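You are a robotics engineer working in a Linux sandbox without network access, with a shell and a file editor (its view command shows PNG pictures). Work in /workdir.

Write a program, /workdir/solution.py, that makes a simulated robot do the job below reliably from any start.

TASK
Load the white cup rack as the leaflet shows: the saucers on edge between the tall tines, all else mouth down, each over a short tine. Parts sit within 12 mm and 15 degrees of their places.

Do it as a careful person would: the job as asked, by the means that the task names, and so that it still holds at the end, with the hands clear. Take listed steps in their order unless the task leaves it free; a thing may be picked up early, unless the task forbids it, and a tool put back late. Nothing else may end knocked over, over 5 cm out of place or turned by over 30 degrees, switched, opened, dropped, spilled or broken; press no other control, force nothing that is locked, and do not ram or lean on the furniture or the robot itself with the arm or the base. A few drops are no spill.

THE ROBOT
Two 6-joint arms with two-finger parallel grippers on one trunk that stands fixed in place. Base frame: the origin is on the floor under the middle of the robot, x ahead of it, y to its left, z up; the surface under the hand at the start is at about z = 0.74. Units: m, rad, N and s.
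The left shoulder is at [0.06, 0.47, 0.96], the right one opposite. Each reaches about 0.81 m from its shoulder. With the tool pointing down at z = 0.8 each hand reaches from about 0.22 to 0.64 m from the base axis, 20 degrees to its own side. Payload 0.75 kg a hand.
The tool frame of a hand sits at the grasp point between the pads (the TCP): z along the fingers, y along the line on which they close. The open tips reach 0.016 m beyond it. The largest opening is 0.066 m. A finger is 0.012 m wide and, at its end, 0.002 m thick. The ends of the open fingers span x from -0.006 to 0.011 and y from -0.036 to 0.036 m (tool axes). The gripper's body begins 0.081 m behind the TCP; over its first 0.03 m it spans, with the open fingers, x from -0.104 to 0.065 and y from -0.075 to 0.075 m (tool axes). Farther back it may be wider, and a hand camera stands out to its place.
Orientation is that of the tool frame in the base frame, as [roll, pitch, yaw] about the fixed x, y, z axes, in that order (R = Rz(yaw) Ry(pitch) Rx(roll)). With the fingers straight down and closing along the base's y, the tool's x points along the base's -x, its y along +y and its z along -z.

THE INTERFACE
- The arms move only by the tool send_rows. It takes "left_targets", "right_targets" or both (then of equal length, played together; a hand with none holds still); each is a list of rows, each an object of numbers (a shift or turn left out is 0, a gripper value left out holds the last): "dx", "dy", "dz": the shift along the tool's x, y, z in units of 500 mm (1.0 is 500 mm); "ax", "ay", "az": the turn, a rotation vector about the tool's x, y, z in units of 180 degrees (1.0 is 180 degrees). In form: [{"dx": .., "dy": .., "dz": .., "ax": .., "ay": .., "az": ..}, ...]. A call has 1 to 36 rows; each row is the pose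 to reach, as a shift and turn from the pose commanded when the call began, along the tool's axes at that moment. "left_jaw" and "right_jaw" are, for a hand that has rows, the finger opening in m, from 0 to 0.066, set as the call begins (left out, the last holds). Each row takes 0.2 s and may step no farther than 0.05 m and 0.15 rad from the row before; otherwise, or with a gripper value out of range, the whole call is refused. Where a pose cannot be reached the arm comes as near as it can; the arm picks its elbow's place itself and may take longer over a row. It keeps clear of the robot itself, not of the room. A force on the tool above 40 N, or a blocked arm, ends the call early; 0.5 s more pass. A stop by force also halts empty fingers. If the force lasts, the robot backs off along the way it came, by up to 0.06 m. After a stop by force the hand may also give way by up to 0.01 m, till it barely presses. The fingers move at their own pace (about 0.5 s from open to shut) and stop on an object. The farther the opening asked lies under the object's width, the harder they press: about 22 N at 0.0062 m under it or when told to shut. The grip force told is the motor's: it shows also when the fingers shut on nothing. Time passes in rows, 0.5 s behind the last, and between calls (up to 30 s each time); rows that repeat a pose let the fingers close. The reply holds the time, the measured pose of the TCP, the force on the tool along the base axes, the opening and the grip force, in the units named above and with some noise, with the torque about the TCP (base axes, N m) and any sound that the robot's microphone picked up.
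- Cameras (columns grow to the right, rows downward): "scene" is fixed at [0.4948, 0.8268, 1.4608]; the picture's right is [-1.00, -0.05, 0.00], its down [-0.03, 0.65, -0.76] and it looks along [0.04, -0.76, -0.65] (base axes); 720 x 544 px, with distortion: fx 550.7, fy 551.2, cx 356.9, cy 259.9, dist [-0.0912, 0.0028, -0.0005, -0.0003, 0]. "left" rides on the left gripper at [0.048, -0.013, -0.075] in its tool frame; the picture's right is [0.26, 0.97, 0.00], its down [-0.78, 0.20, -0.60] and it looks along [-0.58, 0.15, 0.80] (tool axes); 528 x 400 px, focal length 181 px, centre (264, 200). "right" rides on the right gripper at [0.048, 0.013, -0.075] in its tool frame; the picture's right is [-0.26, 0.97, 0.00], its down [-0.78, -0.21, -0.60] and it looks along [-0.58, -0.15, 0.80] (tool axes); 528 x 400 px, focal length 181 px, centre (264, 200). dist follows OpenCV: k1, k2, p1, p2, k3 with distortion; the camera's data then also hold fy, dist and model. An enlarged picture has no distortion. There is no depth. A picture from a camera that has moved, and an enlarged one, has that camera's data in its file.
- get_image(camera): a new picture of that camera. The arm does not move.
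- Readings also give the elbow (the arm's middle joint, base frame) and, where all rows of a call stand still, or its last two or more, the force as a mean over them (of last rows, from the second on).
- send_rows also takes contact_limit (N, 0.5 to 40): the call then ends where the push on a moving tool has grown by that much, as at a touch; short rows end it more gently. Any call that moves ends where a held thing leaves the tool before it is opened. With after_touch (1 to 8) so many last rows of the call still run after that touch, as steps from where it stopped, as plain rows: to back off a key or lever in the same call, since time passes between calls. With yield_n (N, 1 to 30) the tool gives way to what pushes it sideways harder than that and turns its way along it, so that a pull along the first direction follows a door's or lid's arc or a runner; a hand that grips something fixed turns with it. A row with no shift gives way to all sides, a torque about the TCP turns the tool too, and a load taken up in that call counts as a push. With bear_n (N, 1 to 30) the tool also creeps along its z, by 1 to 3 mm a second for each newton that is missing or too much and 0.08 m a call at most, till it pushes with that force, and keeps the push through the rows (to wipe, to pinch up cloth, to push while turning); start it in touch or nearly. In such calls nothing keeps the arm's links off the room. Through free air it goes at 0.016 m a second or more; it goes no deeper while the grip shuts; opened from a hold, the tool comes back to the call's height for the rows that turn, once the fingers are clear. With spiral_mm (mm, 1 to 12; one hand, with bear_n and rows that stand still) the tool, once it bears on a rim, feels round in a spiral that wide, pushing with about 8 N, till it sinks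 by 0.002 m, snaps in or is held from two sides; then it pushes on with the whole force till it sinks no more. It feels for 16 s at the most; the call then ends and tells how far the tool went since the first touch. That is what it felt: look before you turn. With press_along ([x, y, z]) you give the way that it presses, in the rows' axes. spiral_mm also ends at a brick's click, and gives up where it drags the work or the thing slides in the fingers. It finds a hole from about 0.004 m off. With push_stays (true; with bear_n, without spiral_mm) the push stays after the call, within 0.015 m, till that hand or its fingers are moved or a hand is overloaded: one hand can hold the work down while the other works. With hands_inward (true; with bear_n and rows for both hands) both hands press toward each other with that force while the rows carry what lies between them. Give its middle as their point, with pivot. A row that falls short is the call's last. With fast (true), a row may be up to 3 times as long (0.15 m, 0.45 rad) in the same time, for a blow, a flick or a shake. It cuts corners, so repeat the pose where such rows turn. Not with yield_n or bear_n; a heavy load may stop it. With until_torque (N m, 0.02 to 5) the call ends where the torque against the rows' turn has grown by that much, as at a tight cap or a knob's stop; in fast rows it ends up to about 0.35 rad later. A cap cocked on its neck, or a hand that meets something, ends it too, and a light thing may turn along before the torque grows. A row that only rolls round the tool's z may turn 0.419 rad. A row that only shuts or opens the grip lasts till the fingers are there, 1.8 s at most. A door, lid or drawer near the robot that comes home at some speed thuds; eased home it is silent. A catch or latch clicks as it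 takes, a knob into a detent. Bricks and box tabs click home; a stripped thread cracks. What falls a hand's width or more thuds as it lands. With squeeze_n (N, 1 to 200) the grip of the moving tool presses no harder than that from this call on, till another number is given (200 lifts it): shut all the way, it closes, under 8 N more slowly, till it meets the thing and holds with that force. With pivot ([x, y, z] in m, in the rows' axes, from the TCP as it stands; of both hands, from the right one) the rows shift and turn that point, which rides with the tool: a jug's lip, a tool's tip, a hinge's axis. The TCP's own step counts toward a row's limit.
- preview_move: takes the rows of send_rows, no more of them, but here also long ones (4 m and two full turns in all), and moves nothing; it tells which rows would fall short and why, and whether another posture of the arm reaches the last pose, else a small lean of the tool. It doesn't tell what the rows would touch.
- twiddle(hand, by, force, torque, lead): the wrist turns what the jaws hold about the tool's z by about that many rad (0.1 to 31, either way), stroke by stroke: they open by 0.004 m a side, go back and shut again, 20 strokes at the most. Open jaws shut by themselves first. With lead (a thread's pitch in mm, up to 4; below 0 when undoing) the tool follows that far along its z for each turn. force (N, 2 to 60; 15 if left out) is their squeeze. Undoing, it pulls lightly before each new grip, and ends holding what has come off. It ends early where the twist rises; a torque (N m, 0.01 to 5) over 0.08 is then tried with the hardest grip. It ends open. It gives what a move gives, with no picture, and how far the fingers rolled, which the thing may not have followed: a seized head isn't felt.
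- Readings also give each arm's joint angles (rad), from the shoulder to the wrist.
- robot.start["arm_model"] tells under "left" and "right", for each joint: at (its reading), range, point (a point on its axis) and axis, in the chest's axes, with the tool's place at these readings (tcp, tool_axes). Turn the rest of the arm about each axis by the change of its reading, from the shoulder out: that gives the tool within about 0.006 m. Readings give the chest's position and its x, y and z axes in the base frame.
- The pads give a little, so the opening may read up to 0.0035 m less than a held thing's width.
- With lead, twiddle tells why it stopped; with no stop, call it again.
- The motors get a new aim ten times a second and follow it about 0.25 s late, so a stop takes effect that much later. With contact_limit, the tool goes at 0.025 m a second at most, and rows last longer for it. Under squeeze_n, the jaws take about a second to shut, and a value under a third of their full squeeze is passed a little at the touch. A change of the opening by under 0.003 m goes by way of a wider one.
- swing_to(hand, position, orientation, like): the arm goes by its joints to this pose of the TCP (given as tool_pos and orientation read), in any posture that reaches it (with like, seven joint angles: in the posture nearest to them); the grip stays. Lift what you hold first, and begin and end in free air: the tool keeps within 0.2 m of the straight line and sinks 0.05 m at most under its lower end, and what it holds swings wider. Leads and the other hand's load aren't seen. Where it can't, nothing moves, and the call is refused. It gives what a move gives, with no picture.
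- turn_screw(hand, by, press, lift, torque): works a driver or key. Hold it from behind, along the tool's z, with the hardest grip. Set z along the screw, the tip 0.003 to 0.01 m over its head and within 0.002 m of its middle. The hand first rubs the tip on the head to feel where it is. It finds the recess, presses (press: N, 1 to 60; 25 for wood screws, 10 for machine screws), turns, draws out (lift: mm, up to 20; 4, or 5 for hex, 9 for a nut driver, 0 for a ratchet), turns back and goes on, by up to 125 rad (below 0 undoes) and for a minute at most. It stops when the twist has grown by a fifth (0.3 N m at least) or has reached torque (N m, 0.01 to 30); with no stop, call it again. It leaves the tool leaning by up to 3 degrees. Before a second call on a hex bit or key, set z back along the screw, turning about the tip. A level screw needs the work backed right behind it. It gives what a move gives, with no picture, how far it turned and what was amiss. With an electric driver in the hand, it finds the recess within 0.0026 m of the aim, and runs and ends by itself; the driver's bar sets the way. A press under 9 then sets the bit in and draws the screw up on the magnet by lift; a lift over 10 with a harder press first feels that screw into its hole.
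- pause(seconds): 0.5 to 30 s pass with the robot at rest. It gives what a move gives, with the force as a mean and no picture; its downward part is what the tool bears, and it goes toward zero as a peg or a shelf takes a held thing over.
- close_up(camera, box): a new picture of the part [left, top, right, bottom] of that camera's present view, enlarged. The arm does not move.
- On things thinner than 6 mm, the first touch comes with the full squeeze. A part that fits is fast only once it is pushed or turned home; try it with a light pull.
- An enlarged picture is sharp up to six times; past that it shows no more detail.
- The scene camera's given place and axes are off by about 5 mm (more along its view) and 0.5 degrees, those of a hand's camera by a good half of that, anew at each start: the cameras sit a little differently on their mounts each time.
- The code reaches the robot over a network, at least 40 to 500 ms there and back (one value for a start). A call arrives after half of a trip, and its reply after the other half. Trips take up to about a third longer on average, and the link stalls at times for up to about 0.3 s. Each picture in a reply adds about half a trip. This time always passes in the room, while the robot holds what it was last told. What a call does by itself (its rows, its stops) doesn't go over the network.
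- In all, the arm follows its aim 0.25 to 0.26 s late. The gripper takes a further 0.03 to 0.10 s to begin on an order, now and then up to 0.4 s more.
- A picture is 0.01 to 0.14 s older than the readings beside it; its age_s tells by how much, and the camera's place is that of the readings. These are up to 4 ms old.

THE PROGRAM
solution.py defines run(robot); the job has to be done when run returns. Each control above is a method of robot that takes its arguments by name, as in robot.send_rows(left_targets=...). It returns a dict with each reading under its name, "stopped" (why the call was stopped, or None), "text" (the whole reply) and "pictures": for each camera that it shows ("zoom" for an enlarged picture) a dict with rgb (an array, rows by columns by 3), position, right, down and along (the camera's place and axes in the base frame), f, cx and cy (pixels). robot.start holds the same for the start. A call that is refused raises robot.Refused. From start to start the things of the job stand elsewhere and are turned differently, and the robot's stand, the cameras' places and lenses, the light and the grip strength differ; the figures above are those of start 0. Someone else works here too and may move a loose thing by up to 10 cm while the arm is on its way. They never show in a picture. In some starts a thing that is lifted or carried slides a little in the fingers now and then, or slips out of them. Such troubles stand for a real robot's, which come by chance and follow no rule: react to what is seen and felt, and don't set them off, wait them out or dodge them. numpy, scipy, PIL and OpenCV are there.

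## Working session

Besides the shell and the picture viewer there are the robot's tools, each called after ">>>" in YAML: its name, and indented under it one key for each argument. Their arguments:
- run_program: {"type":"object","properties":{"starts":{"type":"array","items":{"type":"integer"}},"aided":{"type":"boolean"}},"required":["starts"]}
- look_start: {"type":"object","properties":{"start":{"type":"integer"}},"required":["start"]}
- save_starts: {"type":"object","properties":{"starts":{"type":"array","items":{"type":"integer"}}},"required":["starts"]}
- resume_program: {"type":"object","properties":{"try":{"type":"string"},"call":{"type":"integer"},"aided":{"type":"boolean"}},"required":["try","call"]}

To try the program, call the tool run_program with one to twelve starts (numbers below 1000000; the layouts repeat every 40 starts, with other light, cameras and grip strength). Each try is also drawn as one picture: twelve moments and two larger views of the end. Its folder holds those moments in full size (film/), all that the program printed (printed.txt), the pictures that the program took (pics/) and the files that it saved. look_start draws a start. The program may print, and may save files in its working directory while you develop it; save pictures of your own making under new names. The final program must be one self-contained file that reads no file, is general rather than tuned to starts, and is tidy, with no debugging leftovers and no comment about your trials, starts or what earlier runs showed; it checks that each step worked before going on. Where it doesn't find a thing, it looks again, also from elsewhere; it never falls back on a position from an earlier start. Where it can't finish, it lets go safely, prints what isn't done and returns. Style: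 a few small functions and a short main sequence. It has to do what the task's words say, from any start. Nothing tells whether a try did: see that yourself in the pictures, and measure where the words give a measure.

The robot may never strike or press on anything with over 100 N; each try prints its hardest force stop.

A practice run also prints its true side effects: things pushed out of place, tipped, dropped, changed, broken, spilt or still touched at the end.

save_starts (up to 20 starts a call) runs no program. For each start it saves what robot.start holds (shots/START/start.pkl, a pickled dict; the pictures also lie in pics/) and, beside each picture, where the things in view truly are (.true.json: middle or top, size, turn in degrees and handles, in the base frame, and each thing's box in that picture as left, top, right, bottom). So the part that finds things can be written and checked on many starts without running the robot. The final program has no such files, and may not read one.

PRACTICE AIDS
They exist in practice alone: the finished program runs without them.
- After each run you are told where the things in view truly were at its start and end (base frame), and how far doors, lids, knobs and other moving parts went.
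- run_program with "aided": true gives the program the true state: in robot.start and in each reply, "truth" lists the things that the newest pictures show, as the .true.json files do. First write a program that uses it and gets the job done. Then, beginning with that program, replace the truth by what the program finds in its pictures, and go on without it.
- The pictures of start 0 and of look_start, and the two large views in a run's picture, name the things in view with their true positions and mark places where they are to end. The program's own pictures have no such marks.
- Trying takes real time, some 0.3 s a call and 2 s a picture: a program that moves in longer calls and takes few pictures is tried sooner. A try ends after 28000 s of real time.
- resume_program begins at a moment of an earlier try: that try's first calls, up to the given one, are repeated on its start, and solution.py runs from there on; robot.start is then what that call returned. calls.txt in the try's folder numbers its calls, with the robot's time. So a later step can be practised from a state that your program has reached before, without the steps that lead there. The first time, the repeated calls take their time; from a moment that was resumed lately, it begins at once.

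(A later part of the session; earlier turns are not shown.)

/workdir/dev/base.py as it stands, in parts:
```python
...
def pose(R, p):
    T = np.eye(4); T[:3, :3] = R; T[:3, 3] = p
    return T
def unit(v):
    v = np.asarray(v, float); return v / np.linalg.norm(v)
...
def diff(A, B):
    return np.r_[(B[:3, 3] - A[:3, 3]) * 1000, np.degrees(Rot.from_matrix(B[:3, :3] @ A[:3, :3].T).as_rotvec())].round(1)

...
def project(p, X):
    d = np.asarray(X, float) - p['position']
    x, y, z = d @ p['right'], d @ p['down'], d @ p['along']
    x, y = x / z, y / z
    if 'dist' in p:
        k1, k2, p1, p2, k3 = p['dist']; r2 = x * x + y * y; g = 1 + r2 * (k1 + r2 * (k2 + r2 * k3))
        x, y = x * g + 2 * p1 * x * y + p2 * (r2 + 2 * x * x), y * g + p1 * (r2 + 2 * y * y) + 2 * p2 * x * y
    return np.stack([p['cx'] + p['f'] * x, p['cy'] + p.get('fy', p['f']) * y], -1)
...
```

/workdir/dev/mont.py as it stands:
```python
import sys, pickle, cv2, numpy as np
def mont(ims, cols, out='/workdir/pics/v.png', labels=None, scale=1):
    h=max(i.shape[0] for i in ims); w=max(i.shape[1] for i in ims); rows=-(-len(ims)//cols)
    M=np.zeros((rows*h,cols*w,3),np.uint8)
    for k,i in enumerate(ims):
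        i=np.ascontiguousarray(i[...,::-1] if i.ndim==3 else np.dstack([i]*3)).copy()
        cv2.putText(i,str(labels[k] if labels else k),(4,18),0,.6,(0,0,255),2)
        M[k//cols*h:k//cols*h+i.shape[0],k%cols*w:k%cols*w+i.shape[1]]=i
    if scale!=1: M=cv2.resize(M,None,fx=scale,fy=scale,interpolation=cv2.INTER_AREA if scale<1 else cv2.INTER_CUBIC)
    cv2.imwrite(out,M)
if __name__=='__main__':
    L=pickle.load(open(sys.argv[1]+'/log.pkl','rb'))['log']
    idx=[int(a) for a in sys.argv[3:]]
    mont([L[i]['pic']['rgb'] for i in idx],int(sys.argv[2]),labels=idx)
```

>>> run_program:
  starts: [0,1]
  aided: true

```text
start 0: the program ran to its end; ended at 110 s after 97 calls; force stops 0; side effects: none; picture: runs/007_start0/film.png
truly, at the start (base frame, m): espresso saucer middle [0.62, 0.449, 0.808], turned -90.0 degrees; espresso saucer middle [0.62, 0.403, 0.808], turned -90.0 degrees; espresso saucer middle [0.62, 0.357, 0.808], turned -90.0 degrees; espresso saucer middle [0.62, 0.311, 0.808], turned -90.0 degrees; espresso cup middle [0.505, 0.43, 0.775], turned -90.0 degrees; espresso cup middle [0.505, 0.335, 0.775], turned -90.0 degrees; espresso cup middle [0.413, 0.43, 0.775], turned -90.0 degrees; espresso cup middle [0.393, 0.352, 0.775], turned 76.0 degrees; shot glass middle [0.657, -0.191, 0.778], turned 22.0 degrees; shot glass middle [0.779, -0.284, 0.76], turned 104.0 degrees; shot glass middle [0.573, -0.225, 0.778], turned -90.0 degrees; shot glass middle [0.629, -0.446, 0.77], turned 159.0 degrees; egg cup middle [0.488, -0.23, 0.77], turned -90.0 degrees; egg cup middle [0.488, -0.322, 0.77], turned -90.0 degrees; egg cup middle [0.406, -0.23, 0.77], turned -90.0 degrees; egg cup middle [0.406, -0.322, 0.77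], turned -90.0 degrees
truly, at the end (base frame, m): espresso saucer middle [0.62, 0.449, 0.808], turned -90.0 degrees; espresso saucer middle [0.62, 0.403, 0.808], turned -90.0 degrees; espresso saucer middle [0.62, 0.357, 0.808], turned -90.0 degrees; espresso saucer middle [0.62, 0.311, 0.808], turned -90.0 degrees; espresso cup middle [0.505, 0.43, 0.775], turned -90.0 degrees; espresso cup middle [0.505, 0.335, 0.775], turned -90.0 degrees; espresso cup middle [0.413, 0.43, 0.775], turned -90.0 degrees; espresso cup middle [0.393, 0.352, 0.775], turned 76.0 degrees; shot glass middle [0.657, -0.191, 0.778], turned 22.0 degrees; shot glass middle [0.779, -0.284, 0.76], turned 104.0 degrees; shot glass middle [0.629, -0.446, 0.77], turned 159.0 degrees; egg cup middle [0.488, -0.23, 0.77], turned -90.0 degrees; egg cup middle [0.488, -0.322, 0.77], turned -90.0 degrees; egg cup middle [0.406, -0.23, 0.77], turned -90.0 degrees; egg cup middle [0.406, -0.322, 0.77], turned -90.0 degrees; cup rack middle [0.528, 0.05, 0.793], turned -90.0 degrees

start 1: the program ran to its end; ended at 105 s after 97 calls; force stops 0; side effects: none; picture: runs/007_start1/film.png
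truly, at the start (base frame, m): espresso saucer middle [0.52, 0.399, 0.808], turned -90.0 degrees; espresso saucer middle [0.52, 0.353, 0.808], turned -90.0 degrees; espresso saucer middle [0.52, 0.307, 0.808], turned -90.0 degrees; espresso saucer middle [0.52, 0.261, 0.808], turned -90.0 degrees; espresso cup middle [0.405, 0.38, 0.775], turned -90.0 degrees; espresso cup middle [0.405, 0.285, 0.775], turned -90.0 degrees; espresso cup middle [0.313, 0.38, 0.775], turned -90.0 degrees; espresso cup middle [0.313, 0.285, 0.775], turned -90.0 degrees; shot glass middle [0.604, -0.433, 0.778], turned -67.0 degrees; shot glass middle [0.498, -0.509, 0.76], turned 13.0 degrees; shot glass middle [0.567, -0.246, 0.778], turned 74.0 degrees; shot glass middle [0.701, -0.287, 0.77], turned -108.0 degrees; egg cup middle [0.388, -0.28, 0.77], turned -90.0 degrees; egg cup middle [0.388, -0.372, 0.77], turned -90.0 degrees; egg cup middle [0.307, -0.263, 0.77], turned -86.0 degrees; egg cup middle [0.316, -0.366, 0.77], turned -5.0 degrees
truly, at the end (base frame, m): espresso saucer middle [0.52, 0.399, 0.808], turned -90.0 degrees; espresso saucer middle [0.52, 0.353, 0.808], turned -90.0 degrees; espresso saucer middle [0.52, 0.307, 0.808], turned -90.0 degrees; espresso saucer middle [0.52, 0.261, 0.808], turned -90.0 degrees; espresso cup middle [0.405, 0.38, 0.775], turned -90.0 degrees; espresso cup middle [0.405, 0.285, 0.775], turned -90.0 degrees; espresso cup middle [0.313, 0.38, 0.775], turned -90.0 degrees; espresso cup middle [0.313, 0.285, 0.775], turned -90.0 degrees; shot glass middle [0.604, -0.433, 0.778], turned -67.0 degrees; shot glass middle [0.498, -0.509, 0.76], turned 13.0 degrees; shot glass middle [0.567, -0.246, 0.778], turned 74.0 degrees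; shot glass middle [0.701, -0.287, 0.77], turned -108.0 degrees; egg cup middle [0.388, -0.28, 0.77], turned -90.0 degrees; egg cup middle [0.388, -0.372, 0.77], turned -90.0 degrees; egg cup middle [0.307, -0.263, 0.77], turned -86.0 degrees; egg cup middle [0.316, -0.366, 0.77], turned -5.0 degrees
```

```bash
cd /workdir; ls runs; python3 dev/mont.py runs/007_start0 3 0 1 2 46 47 48
```

```text
002_start1
004_start0
005_start0
006_start0
007_start0
007_start1
```

View /workdir/pics/v.png

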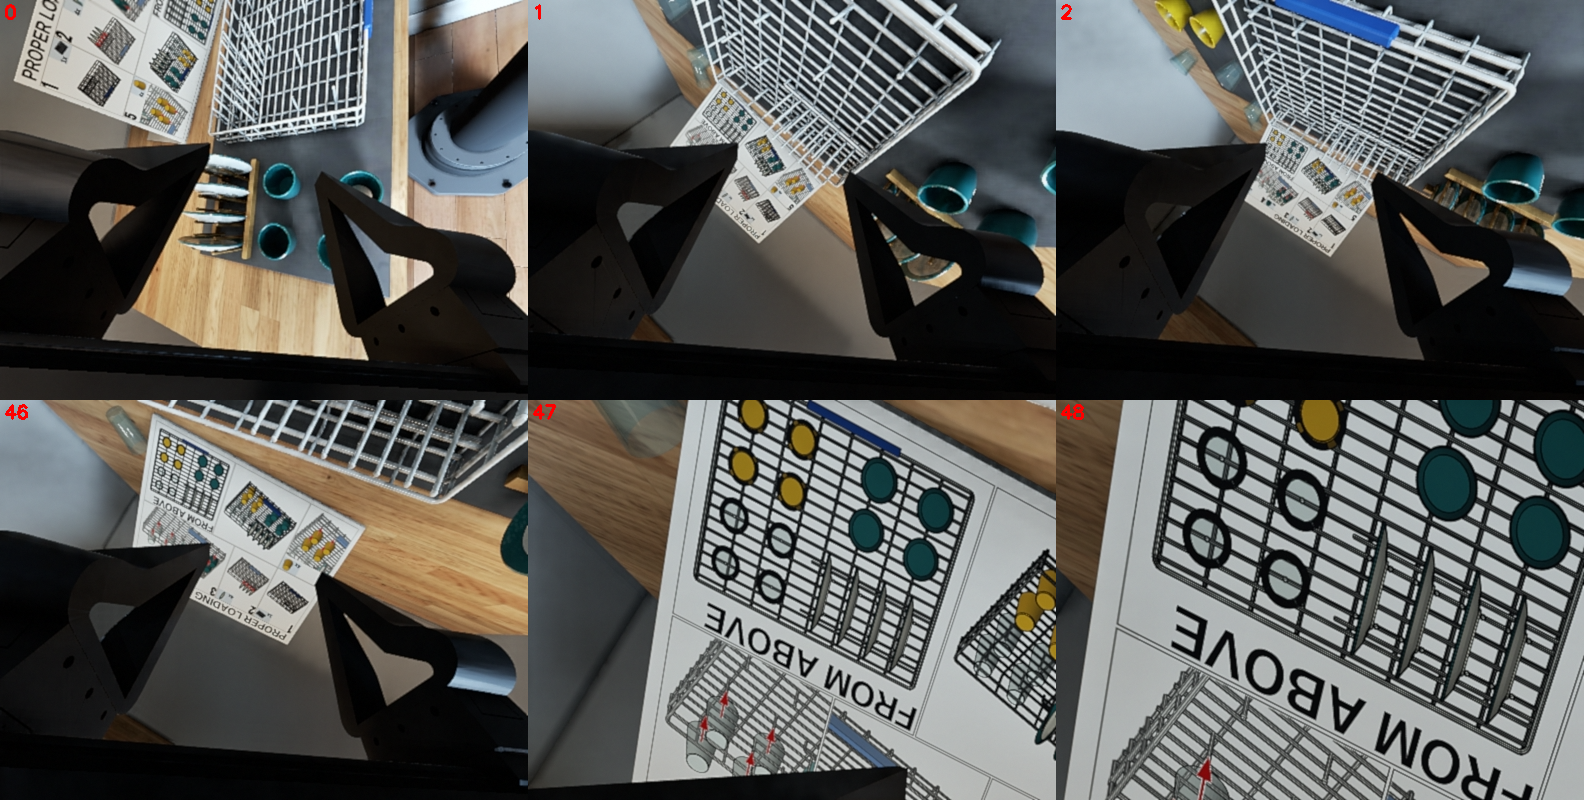

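```bash
cd /workdir; cat > dev/rackfit.py <<'EOF'
import sys; sys.path.insert(0,'/workdir/dev')
from base import *
from scipy.ndimage import map_coordinates
P0=dict(sx=16.5,sy=44.5,zl=6.,zc=2.,yl=178.,xc=134.,ax=141.5,ay=186.,zt=42.,bx=140.,by=185.,zm=22.,
        xa=49.5,xb=99.,y0=12.,slot=20.,sp=44.5,ztall=88.,g1=-52.,g2=-129.,c1=65.,c2=153.,s1=33.,s2=99.)
def segments(P):
    S=[]
    for k in range(-8,9): S.append(((k*P['sx'],-170,P['zl']),(k*P['sx'],170,P['zl'])))
    for k in range(-4,5): S.append(((-130,k*P['sy']+P.get('yo',0),P['zc']),(130,k*P['sy']+P.get('yo',0),P['zc'])))
    for a,b,z in ((P['ax'],P['ay'],P['zt']),(P['bx'],P['by'],P['zm'])):
        for s in (-1,1):
            S.append(((-130,s*b,z),(130,s*b,z)))
            S.append(((s*a,-175,z),(s*a,-75,z))); S.append(((s*a,75,z),(s*a,175,z)))
        S.append(((a,-75,z),(a,75,z)))
    for x in (P['xa'],P['xb']):
        for k in range(4):
            for d in (-.5,.5): y=P['y0']+k*P['sp']+d*P['slot']; S.append(((x,y,30),(x,y,86)))
    for x in (-P['s2'],-P['s1'],P['s1'],P['s2']):
        for y in (P['g1'],P['g2'])+((P['c1'],P['c2']) if x<0 else ()): S.append(((x,y,12),(x,y,34)))
    return np.array(S,float)/1000
NS=[max(3,int(np.linalg.norm(b-a)/.007)) for a,b in segments(P0)]
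def samples(P):
    S=segments(P); X=[];D=[]
    for (a,b),n in zip(S,NS):
        t=(np.arange(n)+.5)/n; X.append(a+np.outer(t,b-a)); D.append(np.tile(unit(b-a),(n,1)))
    return np.vstack(X),np.vstack(D)
def campose(p): 
    u,_,vt=np.linalg.svd(np.column_stack([p['right'],p['down'],p['along']])); return pose(u@vt,p['position'])
def at(p,T): 
    q=dict(p); q.update(position=T[:3,3],right=T[:3,0],down=T[:3,1],along=T[:3,2]); return q
def nudge(T,d): return pose(cv2.Rodrigues(np.array(d[3:6],float))[0]@T[:3,:3],T[:3,3]+d[:3])
def white(p):
    g=p['rgb'].min(2).astype(np.float32); return g
def match(p,g,X,D,S=4.):
    u=project(p,X); t=project(p,X+D*1e-3)-u; ln=np.linalg.norm(t,axis=1); t/=ln[:,None]+1e-9
    n=t[:,::-1]*[1,-1]; z=(X-p['position'])@p['along']; w=np.clip(.004*p['f']/np.maximum(z,.02),1.5,30)
    H,W=g.shape
    ok=(z>.05)&(u[:,0]>4)&(u[:,0]<W-5)&(u[:,1]>4)&(u[:,1]<H-5)
    s=np.linspace(-1,1,33)[None]*S*w[:,None]/4
    def f(o): 
        pts=u[:,None]+n[:,None]*o[...,None]
        return cv2.remap(g,pts[...,0].astype(np.float32),pts[...,1].astype(np.float32),cv2.INTER_LINEAR,borderMode=cv2.BORDER_REPLICATE)
    w=w[:,None]
    c=(f(s)+f(s+.3*w)+f(s-.3*w))/3; a,b=f(s+.9*w),f(s-.9*w)
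    r=c-(a+b)/2
    k=r.argmax(1); i=np.arange(len(X)); 
    ok&=(k>0)&(k<32)&(r[i,k]>25)&(np.abs(a-b)[i,k]<.6*r[i,k])
    return ok,u+n*s[i,k][:,None],n,w[:,0]
def refine(p,T,X,D,sched=(8,6,4,3,2.5)):
    g=white(p)
    for S in sched:
        ok,m,n,w=match(at(p,T),g,X,D,S)
        if ok.sum()<30: return T,0,9
        fun=lambda d:np.r_[((project(at(p,nudge(T,d)),X[ok])-m[ok])*n[ok]).sum(1)/w[ok]*4,d[:3]*20]
        o=least_squares(fun,np.zeros(6),loss='cauchy',f_scale=S/6,x_scale=[1,1,1,3,3,3],max_nfev=8); T=nudge(T,o.x)
    return T,(np.abs(o.fun[:-3])<.7).sum(),np.median(np.abs(o.fun[:-3]))
def coarse(p,T,X,rng=7):
    g=white(p); r=cv2.morphologyEx(g,cv2.MORPH_TOPHAT,np.ones((9,9),np.uint8)); r=np.minimum(r,80)
    r=cv2.GaussianBlur(r,(0,0),1.2); r=r-.7*cv2.GaussianBlur(r,(0,0),6)
    a=np.radians(np.arange(-rng,rng+.1,.5)); V=np.stack(np.meshgrid(a,a,a[::2]),-1).reshape(-1,3)
    Xc=(X[::3]-T[:3,3])@T[:3,:3]; Xc=Xc[Xc[:,2]>.05].astype(np.float32)
    Y=Xc@Rot.from_rotvec(V).as_matrix().astype(np.float32)
    s=cv2.remap(r,(p['cx']+p['f']*Y[...,0]/Y[...,2]).astype(np.float32),(p['cy']+p['f']*Y[...,1]/Y[...,2]).astype(np.float32),cv2.INTER_LINEAR).sum(1)
    out=[]
    for _ in range(6):
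        k=s.argmax(); out.append(T@pose(Rot.from_rotvec(V[k]).as_matrix(),[0,0,0])); s[np.linalg.norm(V-V[k],axis=1)<.03]=-1e9
    return out
def draw(p,T,X,k=1):
    im=cv2.resize(p['rgb'],None,fx=k,fy=k,interpolation=cv2.INTER_CUBIC)
    for u in project(at(p,T),X[(X-T[:3,3])@T[:3,2]>.02]): cv2.circle(im,tuple(((u+.5)*k-.5).round().astype(int).clip(-9999,9999).tolist()),1,(255,0,0),-1)
    return im
EOF
cat > dev/t2.py <<'EOF'
from rackfit import *
from mont import mont
X,D=samples(P0); res=[]
for run,C in (('007_start0',[.5295,.05,.748]),('007_start1',[.4295,0,.748])):
    L=pickle.load(open(f'runs/{run}/log.pkl','rb'))['log']
    for i,e in enumerate(L[:44]):
        p=e['pic']; T0=campose(p)
        c=[refine(p,T,X+C,D) for T in coarse(p,T0,X+C)]
        c.sort(key=lambda a:-a[1]); T,n,m=c[0]
        res.append((run,i,np.array(C),T,n,m))
        print(run[-1],i,e['cam'][0],n,[a[1] for a in c[1:4]],round(m,2),diff(T0,T))
pickle.dump(res,open('dev/poses.pkl','wb'))
EOF
time python3 dev/t2.py; python3 dev/mont.py runs/007_start0 2 44 45
```

```text
0 0 l 432 [np.int64(424), np.int64(380), np.int64(378)] 0.31 [-9.1 -1.8  5.8  1.5  0.8  2.5]
0 1 l 485 [np.int64(483), np.int64(464), np.int64(401)] 0.28 [-14.8 -10.6   1.4  -1.6  -0.9   0.6]
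0 2 l 568 [np.int64(517), np.int64(511), np.int64(347)] 0.29 [-14.5  -7.7  -1.5  -1.9  -0.8   0.2]
0 3 l 509 [np.int64(508), np.int64(456), np.int64(443)] 0.32 [-18.6 -12.3  -3.   -1.5  -2.5   1.4]
0 4 l 329 [np.int64(326), np.int64(323), np.int64(323)] 0.33 [-17.6 -10.5   2.5   1.3   0.1   3.7]
0 5 l 537 [np.int64(532), np.int64(521), np.int64(488)] 0.34 [-23.3  -3.6   9.4   1.2  -0.5   3. ]
0 6 l 546 [np.int64(534), np.int64(529), np.int64(529)] 0.26 [-19.5  -0.2   6.    0.9   0.1   2.8]
0 7 l 468 [np.int64(465), np.int64(461), np.int64(454)] 0.32 [15.5  2.3  4.   1.1  0.2  2.4]
0 8 l 583 [np.int64(576), np.int64(521), np.int64(467)] 0.3 [-16.6 -13.3  -6.6  -1.7  -2.2   0.8]
0 9 l 409 [np.int64(406), np.int64(405), np.int64(390)] 0.36 [-8.4 -0.9  9.3  1.3  0.4  3.1]
0 10 l 554 [np.int64(506), np.int64(347), np.int64(180)] 0.31 [-9.6 -0.2 -6.  -0.4 -1.9  2.2]
0 11 l 415 [np.int64(410), np.int64(405), np.int64(370)] 0.26 [-13.   -0.5   3.4  -0.5  -1.3   2.3]
0 12 l 475 [np.int64(475), np.int64(449), np.int64(448)] 0.31 [-12.2  -6.2   2.1   0.2  -1.1   3. ]
0 13 l 453 [np.int64(448), np.int64(429), np.int64(427)] 0.32 [-15.5  -6.1   2.3  -0.4  -1.8   2.7]
0 14 l 539 [np.int64(515), np.int64(506), np.int64(481)] 0.31 [-11.6  -8.5 -11.3  -2.2  -2.   -0. ]
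0 15 l 447 [np.int64(447), np.int64(445), np.int64(444)] 0.34 [-22.   -1.1   8.2   0.9  -0.3   2.9]
0 16 l 399 [np.int64(389), np.int64(352), np.int64(338)] 0.27 [-15.3 -10.4  -5.8  -2.   -0.7   0.2]
0 17 l 487 [np.int64(448), np.int64(446), np.int64(427)] 0.18 [-5.8 -3.1  6.  -0.5 -0.9  2.3]
0 18 l 381 [np.int64(366), np.int64(361), np.int64(335)] 0.32 [-13.8  -4.3  -4.1   0.5  -0.    2.9]
0 19 l 374 [np.int64(345), np.int64(330), np.int64(323)] 0.32 [-15.7  -3.1   2.6   0.5   0.4   3.2]
0 20 l 278 [np.int64(276), np.int64(242), np.int64(229)] 0.28 [-10.   -3.4   1.8   0.6   0.4   2.9]
0 21 l 463 [np.int64(462), np.int64(461), np.int64(459)] 0.38 [-11.1  -3.1   6.9   1.1  -0.5   3. ]
0 22 r 501 [np.int64(491), np.int64(483), np.int64(478)] 0.17 [ 0.7  3.4  2.5 -1.  -0.3  2.1]
0 23 r 416 [np.int64(413), np.int64(408), np.int64(404)] 0.27 [ 2.8 -5.9 -4.4 -1.5  0.8  1.7]
0 24 r 405 [np.int64(388), np.int64(388), np.int64(387)] 0.31 [-2.1 11.8 -6.6 -1.6  0.8  1.7]
0 25 r 515 [np.int64(476), np.int64(474), np.int64(472)] 0.28 [ 2.1 -4.6 -0.9 -1.  -0.4  2. ]
0 26 r 431 [np.int64(413), np.int64(400), np.int64(398)] 0.28 [  1.9 -10.9  -3.4  -1.2  -0.3   2.3]
0 27 r 452 [np.int64(444), np.int64(444), np.int64(426)] 0.25 [ 2.4  6.5  3.4 -2.3 -0.1  1.4]
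0 28 r 494 [np.int64(481), np.int64(474), np.int64(450)] 0.18 [-0.9 13.6  7.4 -0.6 -0.5  2.2]
0 29 r 443 [np.int64(432), np.int64(409), np.int64(409)] 0.19 [-16.3  19.5  -2.9  -1.3  -0.    2.2]
0 30 r 407 [np.int64(405), np.int64(403), np.int64(392)] 0.18 [-15.4  46.5  -2.5  -2.7  -0.5   0.6]
0 31 r 492 [np.int64(459), np.int64(457), np.int64(450)] 0.31 [-23.1   9.2   0.3  -2.2   0.1   0.7]
0 32 r 545 [np.int64(543), np.int64(540), np.int64(511)] 0.17 [-0.1 -0.4 -5.3 -2.2  0.1  1.4]
0 33 r 367 [np.int64(357), np.int64(355), np.int64(353)] 0.29 [-30.5  12.1  -5.4  -1.1   0.8   2. ]
0 34 r 612 [np.int64(610), np.int64(593), np.int64(593)] 0.19 [ 1.7 -1.4 -1.4 -1.5 -0.2  1.7]
0 35 r 461 [np.int64(434), np.int64(431), np.int64(427)] 0.29 [ 0.5  8.6  5.2 -2.2 -1.3  0.3]
0 36 r 478 [np.int64(459), np.int64(456), np.int64(433)] 0.2 [  1.4 -53.5   0.8  -1.4  -0.5   1.9]
0 37 r 492 [np.int64(486), np.int64(468), np.int64(451)] 0.24 [-1.  -0.6 -0.1 -1.5  0.1  1.7]
0 38 r 583 [np.int64(580), np.int64(579), np.int64(577)] 0.17 [-15.4   5.5   0.4  -1.1  -0.2   2.1]
0 39 r 582 [np.int64(576), np.int64(574), np.int64(572)] 0.25 [-30.7  -6.7  -4.7  -1.7   0.2   1.3]
0 40 r 567 [np.int64(555), np.int64(543), np.int64(543)] 0.17 [  0.1 -40.5  -0.7  -1.5  -0.3   0.6]
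0 41 r 667 [np.int64(641), np.int64(629), np.int64(621)] 0.17 [ 3.2  2.4  1.5 -2.1 -0.5  1.3]
0 42 r 497 [np.int64(490), np.int64(486), np.int64(480)] 0.27 [14.4 -3.6 -1.2 -1.5  0.5  1.8]
0 43 r 369 [np.int64(358), np.int64(356), np.int64(349)] 0.3 [-33.5  47.1  -4.5  -1.8   0.6   1.5]
1 0 l 515 [np.int64(507), np.int64(504), np.int64(503)] 0.33 [16.3 -5.9 -1.2  0.6 -1.  -0.6]
1 1 l 433 [np.int64(409), np.int64(408), np.int64(405)] 0.3 [ 2.6 -6.8 -5.1  0.4 -0.8 -0.3]
1 2 l 518 [np.int64(505), np.int64(499), np.int64(495)] 0.3 [ 1.9 -7.3 -6.7  0.4 -1.1 -0.4]
1 3 l 587 [np.int64(524), np.int64(522), np.int64(506)] 0.22 [ 4.8 37.9 -2.  -0.2  0.2 -0.9]
1 4 l 410 [np.int64(408), np.int64(407), np.int64(361)] 0.32 [ 1.5 -8.5 -0.3  0.4 -1.3 -0.4]
1 5 l 593 [np.int64(589), np.int64(587), np.int64(576)] 0.31 [ 2.   0.6 -6.7 -0.2 -0.5 -0.9]
1 6 l 469 [np.int64(468), np.int64(468), np.int64(426)] 0.33 [-0.4 -7.7 -2.4  0.5 -0.4 -1.1]
1 7 l 568 [np.int64(558), np.int64(551), np.int64(509)] 0.31 [-31.7  -4.2  -6.4   0.5  -0.9  -0.5]
1 8 l 522 [np.int64(519), np.int64(513), np.int64(512)] 0.29 [ 3.7 -7.5 -6.4  0.5 -1.  -0.4]
1 9 l 443 [np.int64(442), np.int64(423), np.int64(418)] 0.3 [-0.5 -6.9 -3.2  0.7 -0.7 -0.5]
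1 10 l 444 [np.int64(441), np.int64(437), np.int64(435)] 0.31 [  0.4 -11.3   3.9   0.4  -0.7  -0.9]
1 11 l 512 [np.int64(506), np.int64(497), np.int64(486)] 0.33 [ 0.9 -7.8 -1.   0.4 -1.2 -0.5]
1 12 l 452 [np.int64(451), np.int64(426), np.int64(416)] 0.35 [  0.3 -10.3   3.4   0.6  -0.7  -0.7]
1 13 l 596 [np.int64(595), np.int64(565), np.int64(552)] 0.31 [  1.9  -2.  -14.7   0.9  -1.5  -0.1]
1 14 l 482 [np.int64(474), np.int64(448), np.int64(447)] 0.31 [-13.4  -1.9  -2.8  -0.2  -0.5  -0.8]
1 15 l 463 [np.int64(461), np.int64(456), np.int64(428)] 0.17 [ 2.4 10.5 -1.   0.1 -0.2 -0.8]
1 16 l 536 [np.int64(536), np.int64(534), np.int64(527)] 0.18 [ 0.2  0.1 -6.8 -0.2 -0.5 -0.8]
1 17 l 438 [np.int64(437), np.int64(434), np.int64(415)] 0.29 [ 3.  -9.8  0.7 -0.2 -1.3 -0.5]
1 18 l 477 [np.int64(477), np.int64(455), np.int64(454)] 0.32 [ 0.9 -9.6  4.6  0.3 -1.3 -0.5]
1 19 l 411 [np.int64(411), np.int64(356), np.int64(328)] 0.3 [-1.6 -8.3 -3.   0.7 -1.2 -0.2]
1 20 l 501 [np.int64(483), np.int64(473), np.int64(472)] 0.36 [-12.2  -6.4   2.3   0.1  -0.6  -0.8]
1 21 l 571 [np.int64(552), np.int64(548), np.int64(547)] 0.27 [ 0.7 -5.6 -5.3  0.5 -0.9 -0.6]
1 22 r 504 [np.int64(495), np.int64(478), np.int64(476)] 0.29 [-18.6   3.2 -13.8  -4.8   1.9   1. ]
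1 23 r 450 [np.int64(448), np.int64(445), np.int64(432)] 0.33 [ -9.4  16.2 -13.8  -4.6   2.5   1.3]
1 24 r 631 [np.int64(618), np.int64(617), np.int64(585)] 0.28 [ 0.3 -4.2 -8.2 -3.8  0.9  2.5]
1 25 r 542 [np.int64(523), np.int64(522), np.int64(522)] 0.3 [-18.2  -2.1 -11.4  -3.7  -0.    2.2]
1 26 r 557 [np.int64(539), np.int64(535), np.int64(531)] 0.28 [  2.4 -33.3  -6.   -4.7  -0.4   0.2]
1 27 r 500 [np.int64(493), np.int64(491), np.int64(485)] 0.23 [-1.2  5.9 -8.6 -2.3 -3.3  1.3]
1 28 r 479 [np.int64(472), np.int64(464), np.int64(463)] 0.18 [ -4.3   2.9 -12.   -4.4   0.8   2.3]
1 29 r 439 [np.int64(410), np.int64(405), np.int64(399)] 0.27 [-14.2   8.1  -9.7  -4.9  -1.7  -0.9]
1 30 r 540 [np.int64(524), np.int64(520), np.int64(515)] 0.3 [ -2.3  -1.9 -10.   -4.    3.2   1.4]
1 31 r 451 [np.int64(434), np.int64(397), np.int64(373)] 0.32 [-5.4 17.  -7.7 -5.7  2.4  1.8]
1 32 r 675 [np.int64(661), np.int64(653), np.int64(616)] 0.3 [ -0.3   2.4 -10.   -5.    0.5   1.5]
1 33 r 605 [np.int64(604), np.int64(592), np.int64(592)] 0.33 [-1.6 16.  -2.4 -2.7 -4.6  0.1]
1 34 r 625 [np.int64(590), np.int64(584), np.int64(579)] 0.32 [  1.1 -36.2  -3.1  -4.4  -1.    1.7]
1 35 r 581 [np.int64(579), np.int64(572), np.int64(571)] 0.29 [-19.5  12.6 -12.6  -3.8   2.4   2.5]
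1 36 r 631 [np.int64(629), np.int64(620), np.int64(594)] 0.24 [ -0.7 -16.3  -6.7  -4.7  -0.    1.6]
1 37 r 536 [np.int64(479), np.int64(477), np.int64(476)] 0.28 [ -4.6   7.  -16.2  -4.5   2.2   2.1]
1 38 r 721 [np.int64(721), np.int64(713), np.int64(666)] 0.27 [-13.8   7.5  -5.7  -5.2  -1.4  -0.3]
1 39 r 611 [np.int64(607), np.int64(591), np.int64(580)] 0.36 [-8.2 13.8 -8.  -4.8  2.8  2.6]
1 40 r 439 [np.int64(418), np.int64(414), np.int64(407)] 0.36 [ -9.4  17.8 -10.   -5.8   1.7   0.4]
1 41 r 610 [np.int64(587), np.int64(583), np.int64(580)] 0.28 [-1.6  4.9 -6.4 -4.2  0.2  2.5]
1 42 r 461 [np.int64(456), np.int64(442), np.int64(434)] 0.29 [-14.2   7.4  -8.6   0.8  -5.2   2. ]
1 43 r 629 [np.int64(625), np.int64(624), np.int64(623)] 0.26 [-2.3  6.6 -6.2 -4.3  0.2  2.6]
real	2m40.302s
user	1m54.764s
sys	0m48.608s
```

View /workdir/pics/v.png

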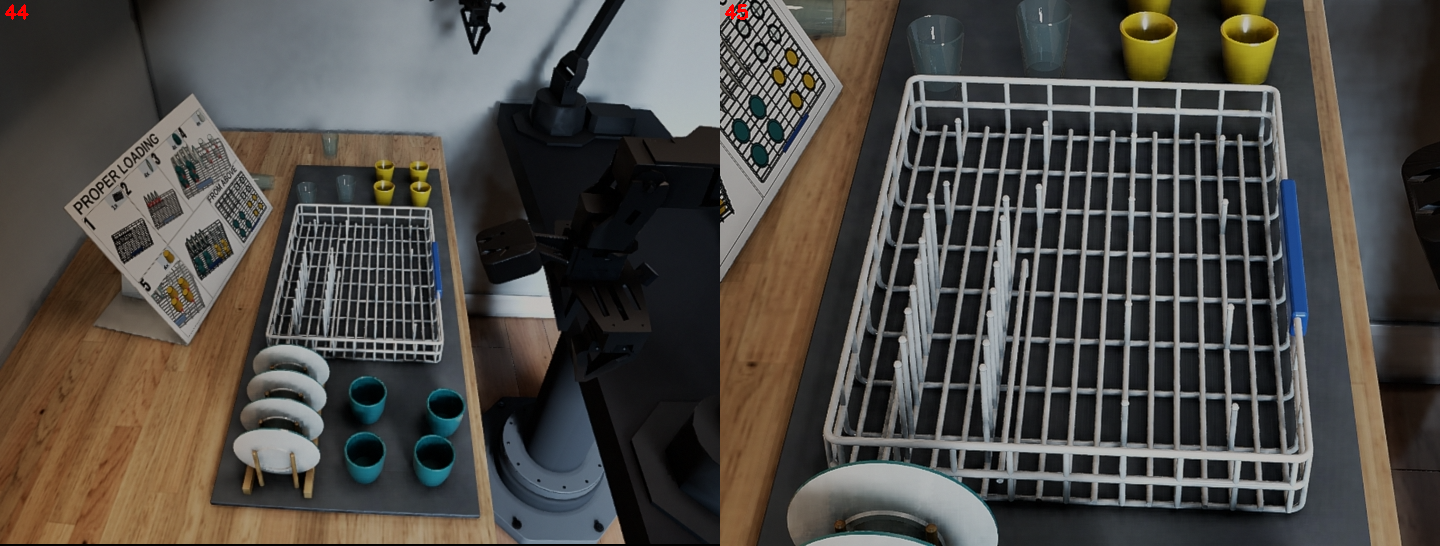

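```bash
cd /workdir; cat > dev/data.py <<'EOF'
import json, pickle, numpy as np
def things(s):
    T={}
    for c in ['scene','left','right']:
        for e in json.load(open(f'/workdir/shots/{s}/pics/000_{c}.true.json'))['things']: T[(e['name'],tuple(e['centre']))]=e
    return list(T.values())
def rack_centre(s):
    sau=[t['centre'] for t in things(s%40) if 'saucer' in t['name']]
    return np.array([sau[0][0]-.092,max(a[1] for a in sau)-.399,.748])
def start(s): return pickle.load(open(f'/workdir/shots/{s}/start.pkl','rb'))
def log(run): return pickle.load(open(f'/workdir/runs/{run}/log.pkl','rb'))
EOF
cat > dev/t3.py <<'EOF'
from rackfit import *
from mont import mont
import data
P=dict(P0); P['yo']=0.; P['ox']=1.5; P['oy']=0.
views=[]
L=data.log('006_start0')['log']; views.append(([L[i]['pic'] for i in (32,33,34,35)],data.rack_centre(0)))
views.append(([data.log('007_start1')['log'][45]['pic']],data.rack_centre(1)))
for s in range(2,40): views.append(([data.start(s)['pictures']['scene']],data.rack_centre(s)))
X,D=samples(P); Ts=[]
for ps,C in views:
    p=ps[0] if len(ps)==1 else data.log('007_start0')['log'][45]['pic']; T0=campose(p); g=white(p)
    r=cv2.morphologyEx(g,cv2.MORPH_TOPHAT,np.ones((15,15),np.uint8)); r=cv2.GaussianBlur(r,(0,0),.8)
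    best=max(((map_coordinates(r,project(p,X+C+[a,b,0]).T[::-1],order=1).sum(),a,b) for a in np.arange(-.024,.025,.002) for b in np.arange(-.03,.031,.002)))
    T=nudge(T0,np.array([-best[1],-best[2],0,0,0,0])); T,n,m=refine(p,T,X+C,D,(5,4,3)); Ts.append(T)
    print(np.round(best[1:],3),n,end='; ')
keys=[k for k in P if k not in('yl','xc','zc')]
for it,S in enumerate((7,5,4,3)):
    X,D=samples(P); O=np.array([P['ox'],P['oy'],0])/1000
    M=[[ (p,)+match(at(p,T),white(p),X+C+O,D,S) for p in ps] for (ps,C),T in zip(views,Ts)]
    def res(v,Pp,d,X=None):
        (ps,C),T=views[v],nudge(Ts[v],d); out=[]
        X=X+C+np.array([Pp['ox'],Pp['oy'],0])/1000
        for p,ok,m,n,w in M[v]: out.append(((project(at(p,T),X[ok])-m[ok])*n[ok]).sum(1)/w[ok]*4*min(2,w.mean()/4))
        e=diff(campose(ps[0]),T); T0=campose(ps[0])
        return np.concatenate(out+[(T[:3,3]-T0[:3,3])/.005,Rot.from_matrix(T[:3,:3]@T0[:3,:3].T).as_rotvec()/.006])
    for gn in range(2):
        X=samples(P)[0]; Xs=[]
        for k in keys: Q=dict(P); Q[k]+=.05; Xs.append((Q,samples(Q)[0]))
        H=np.zeros((len(keys),)*2); b=np.zeros(len(keys)); keep=[]
        for v in range(len(views)):
            r=res(v,P,np.zeros(6),X); wt=1/(1+(r/(S/8))**2); wt[-6:]=1
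            A=np.array([(res(v,Q,np.zeros(6),Y)-r)/.05 for Q,Y in Xs]).T; B=np.array([(res(v,P,np.eye(6)[j]*1e-5,X)-r)/1e-5 for j in range(6)]).T
            BB=np.linalg.inv(B.T@(B*wt[:,None])); AB=A.T@(B*wt[:,None])
            H+=A.T@(A*wt[:,None])-AB@BB@AB.T; b+=A.T@(r*wt)-AB@BB@(B.T@(r*wt)); keep.append((BB,AB,B.T@(r*wt)))
        dp=-np.linalg.solve(H+np.eye(len(keys))*.05,b)
        for k,x in zip(keys,dp): P[k]+=x
        for v,(BB,AB,br) in enumerate(keep): Ts[v]=nudge(Ts[v],-BB@(br+AB.T@dp))
    print({k:round(float(v),2) for k,v in P.items()})
pickle.dump((P,Ts),open('dev/P.pkl','wb'))
X,D=samples(P); O=np.array([P['ox'],P['oy'],0])/1000
mont([draw(p,Ts[0],X+views[0][1]+O) for p in views[0][0]],2)
E=np.array([diff(campose(v[0][0]),T) for v,T in zip(views,Ts)]); print(E.mean(0),E.std(0))
EOF
export OMP_NUM_THREADS=1 OPENBLAS_NUM_THREADS=1; time python3 dev/t3.py
```

```text
[-0.002  0.012] 795; [0.002 0.   ] 776; [ 0.012 -0.028] 236; [ 0.008 -0.006] 695; [ 0.016 -0.012] 304; [0.008 0.006] 354; [0.    0.004] 608; [ 0.024 -0.028] 196; [-0.002 -0.004] 346; [-0.006  0.01 ] 346; [0.014 0.012] 347; [ 0.024 -0.01 ] 279; [0.004 0.   ] 244; [-0.004 -0.024] 721; [-0.004 -0.014] 211; [ 0.018 -0.03 ] 303; [ 0.02  -0.008] 367; [-0.006  0.   ] 364; [ 0.008 -0.004] 335; [-0.014 -0.016] 303; [0.    0.004] 361; [ 0.018 -0.024] 222; [ 0.012 -0.012] 780; [0.02  0.006] 423; [0.002 0.002] 253; [-0.004 -0.002] 723; [-0.002  0.018] 471; [ 0.    -0.008] 289; [ 0.02  -0.002] 547; [ 0.014 -0.002] 223; [-0.002 -0.006] 478; [0.008 0.004] 280; [-0.014  0.026] 363; [0.006 0.008] 439; [0. 0.] 577; [-0.002 -0.02 ] 520; [ 0.    -0.016] 302; [-0.006 -0.006] 242; [0.01 0.  ] 356; [-0.004 -0.004] 663; {'sx': 16.51, 'sy': 45.12, 'zl': 5.47, 'zc': 2.0, 'yl': 178.0, 'xc': 134.0, 'ax': 140.72, 'ay':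 186.88, 'zt': 49.68, 'bx': 140.3, 'by': 186.2, 'zm': 26.55, 'xa': 50.01, 'xb': 99.36, 'y0': 12.2, 'slot': 20.33, 'sp': 45.03, 'ztall': 88.0, 'g1': -54.71, 'g2': -134.6, 'c1': 61.61, 'c2': 149.09, 's1': 32.93, 's2': 98.61, 'yo': -0.39, 'ox': 3.07, 'oy': -0.02}
{'sx': 16.52, 'sy': 45.43, 'zl': 5.95, 'zc': 2.0, 'yl': 178.0, 'xc': 134.0, 'ax': 140.42, 'ay': 186.15, 'zt': 51.38, 'bx': 140.24, 'by': 186.21, 'zm': 27.44, 'xa': 49.74, 'xb': 99.19, 'y0': 12.74, 'slot': 20.39, 'sp': 45.06, 'ztall': 88.0, 'g1': -57.52, 'g2': -141.3, 'c1': 58.22, 'c2': 147.18, 's1': 33.03, 's2': 98.73, 'yo': -0.03, 'ox': 2.99, 'oy': -0.18}
{'sx': 16.53, 'sy': 45.53, 'zl': 5.96, 'zc': 2.0, 'yl': 178.0, 'xc': 134.0, 'ax': 140.34, 'ay': 186.27, 'zt': 51.62, 'bx': 140.27, 'by': 186.35, 'zm': 27.59, 'xa': 49.66, 'xb': 99.19, 'y0': 12.9, 'slot': 20.37, 'sp': 45.1, 'ztall': 88.0, 'g1': -61.5, 'g2': -142.11, 'c1': 54.53, 'c2': 144.94, 's1': 33.04, 's2': 98.92, 'yo': -0.01, 'ox': 3.23, 'oy': -0.06}
{'sx': 16.53, 'sy': 45.55, 'zl': 5.91, 'zc': 2.0, 'yl': 178.0, 'xc': 134.0, 'ax': 140.33, 'ay': 186.27, 'zt': 51.67, 'bx': 140.26, 'by': 186.37, 'zm': 27.64, 'xa': 49.66, 'xb': 99.2, 'y0': 12.95, 'slot': 20.42, 'sp': 45.09, 'ztall': 88.0, 'g1': -65.16, 'g2': -142.19, 'c1': 52.69, 'c2': 141.95, 's1': 33.07, 's2': 99.09, 'yo': -0.03, 'ox': 3.38, 'oy': 0.25}
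[ 0.0025 -0.0125 -0.59    0.01    0.065   0.03  ] [3.4229 3.9117 3.9549 0.2773 0.2824 0.2694]
real	0m31.664s
user	0m29.417s
sys	0m2.068s
```

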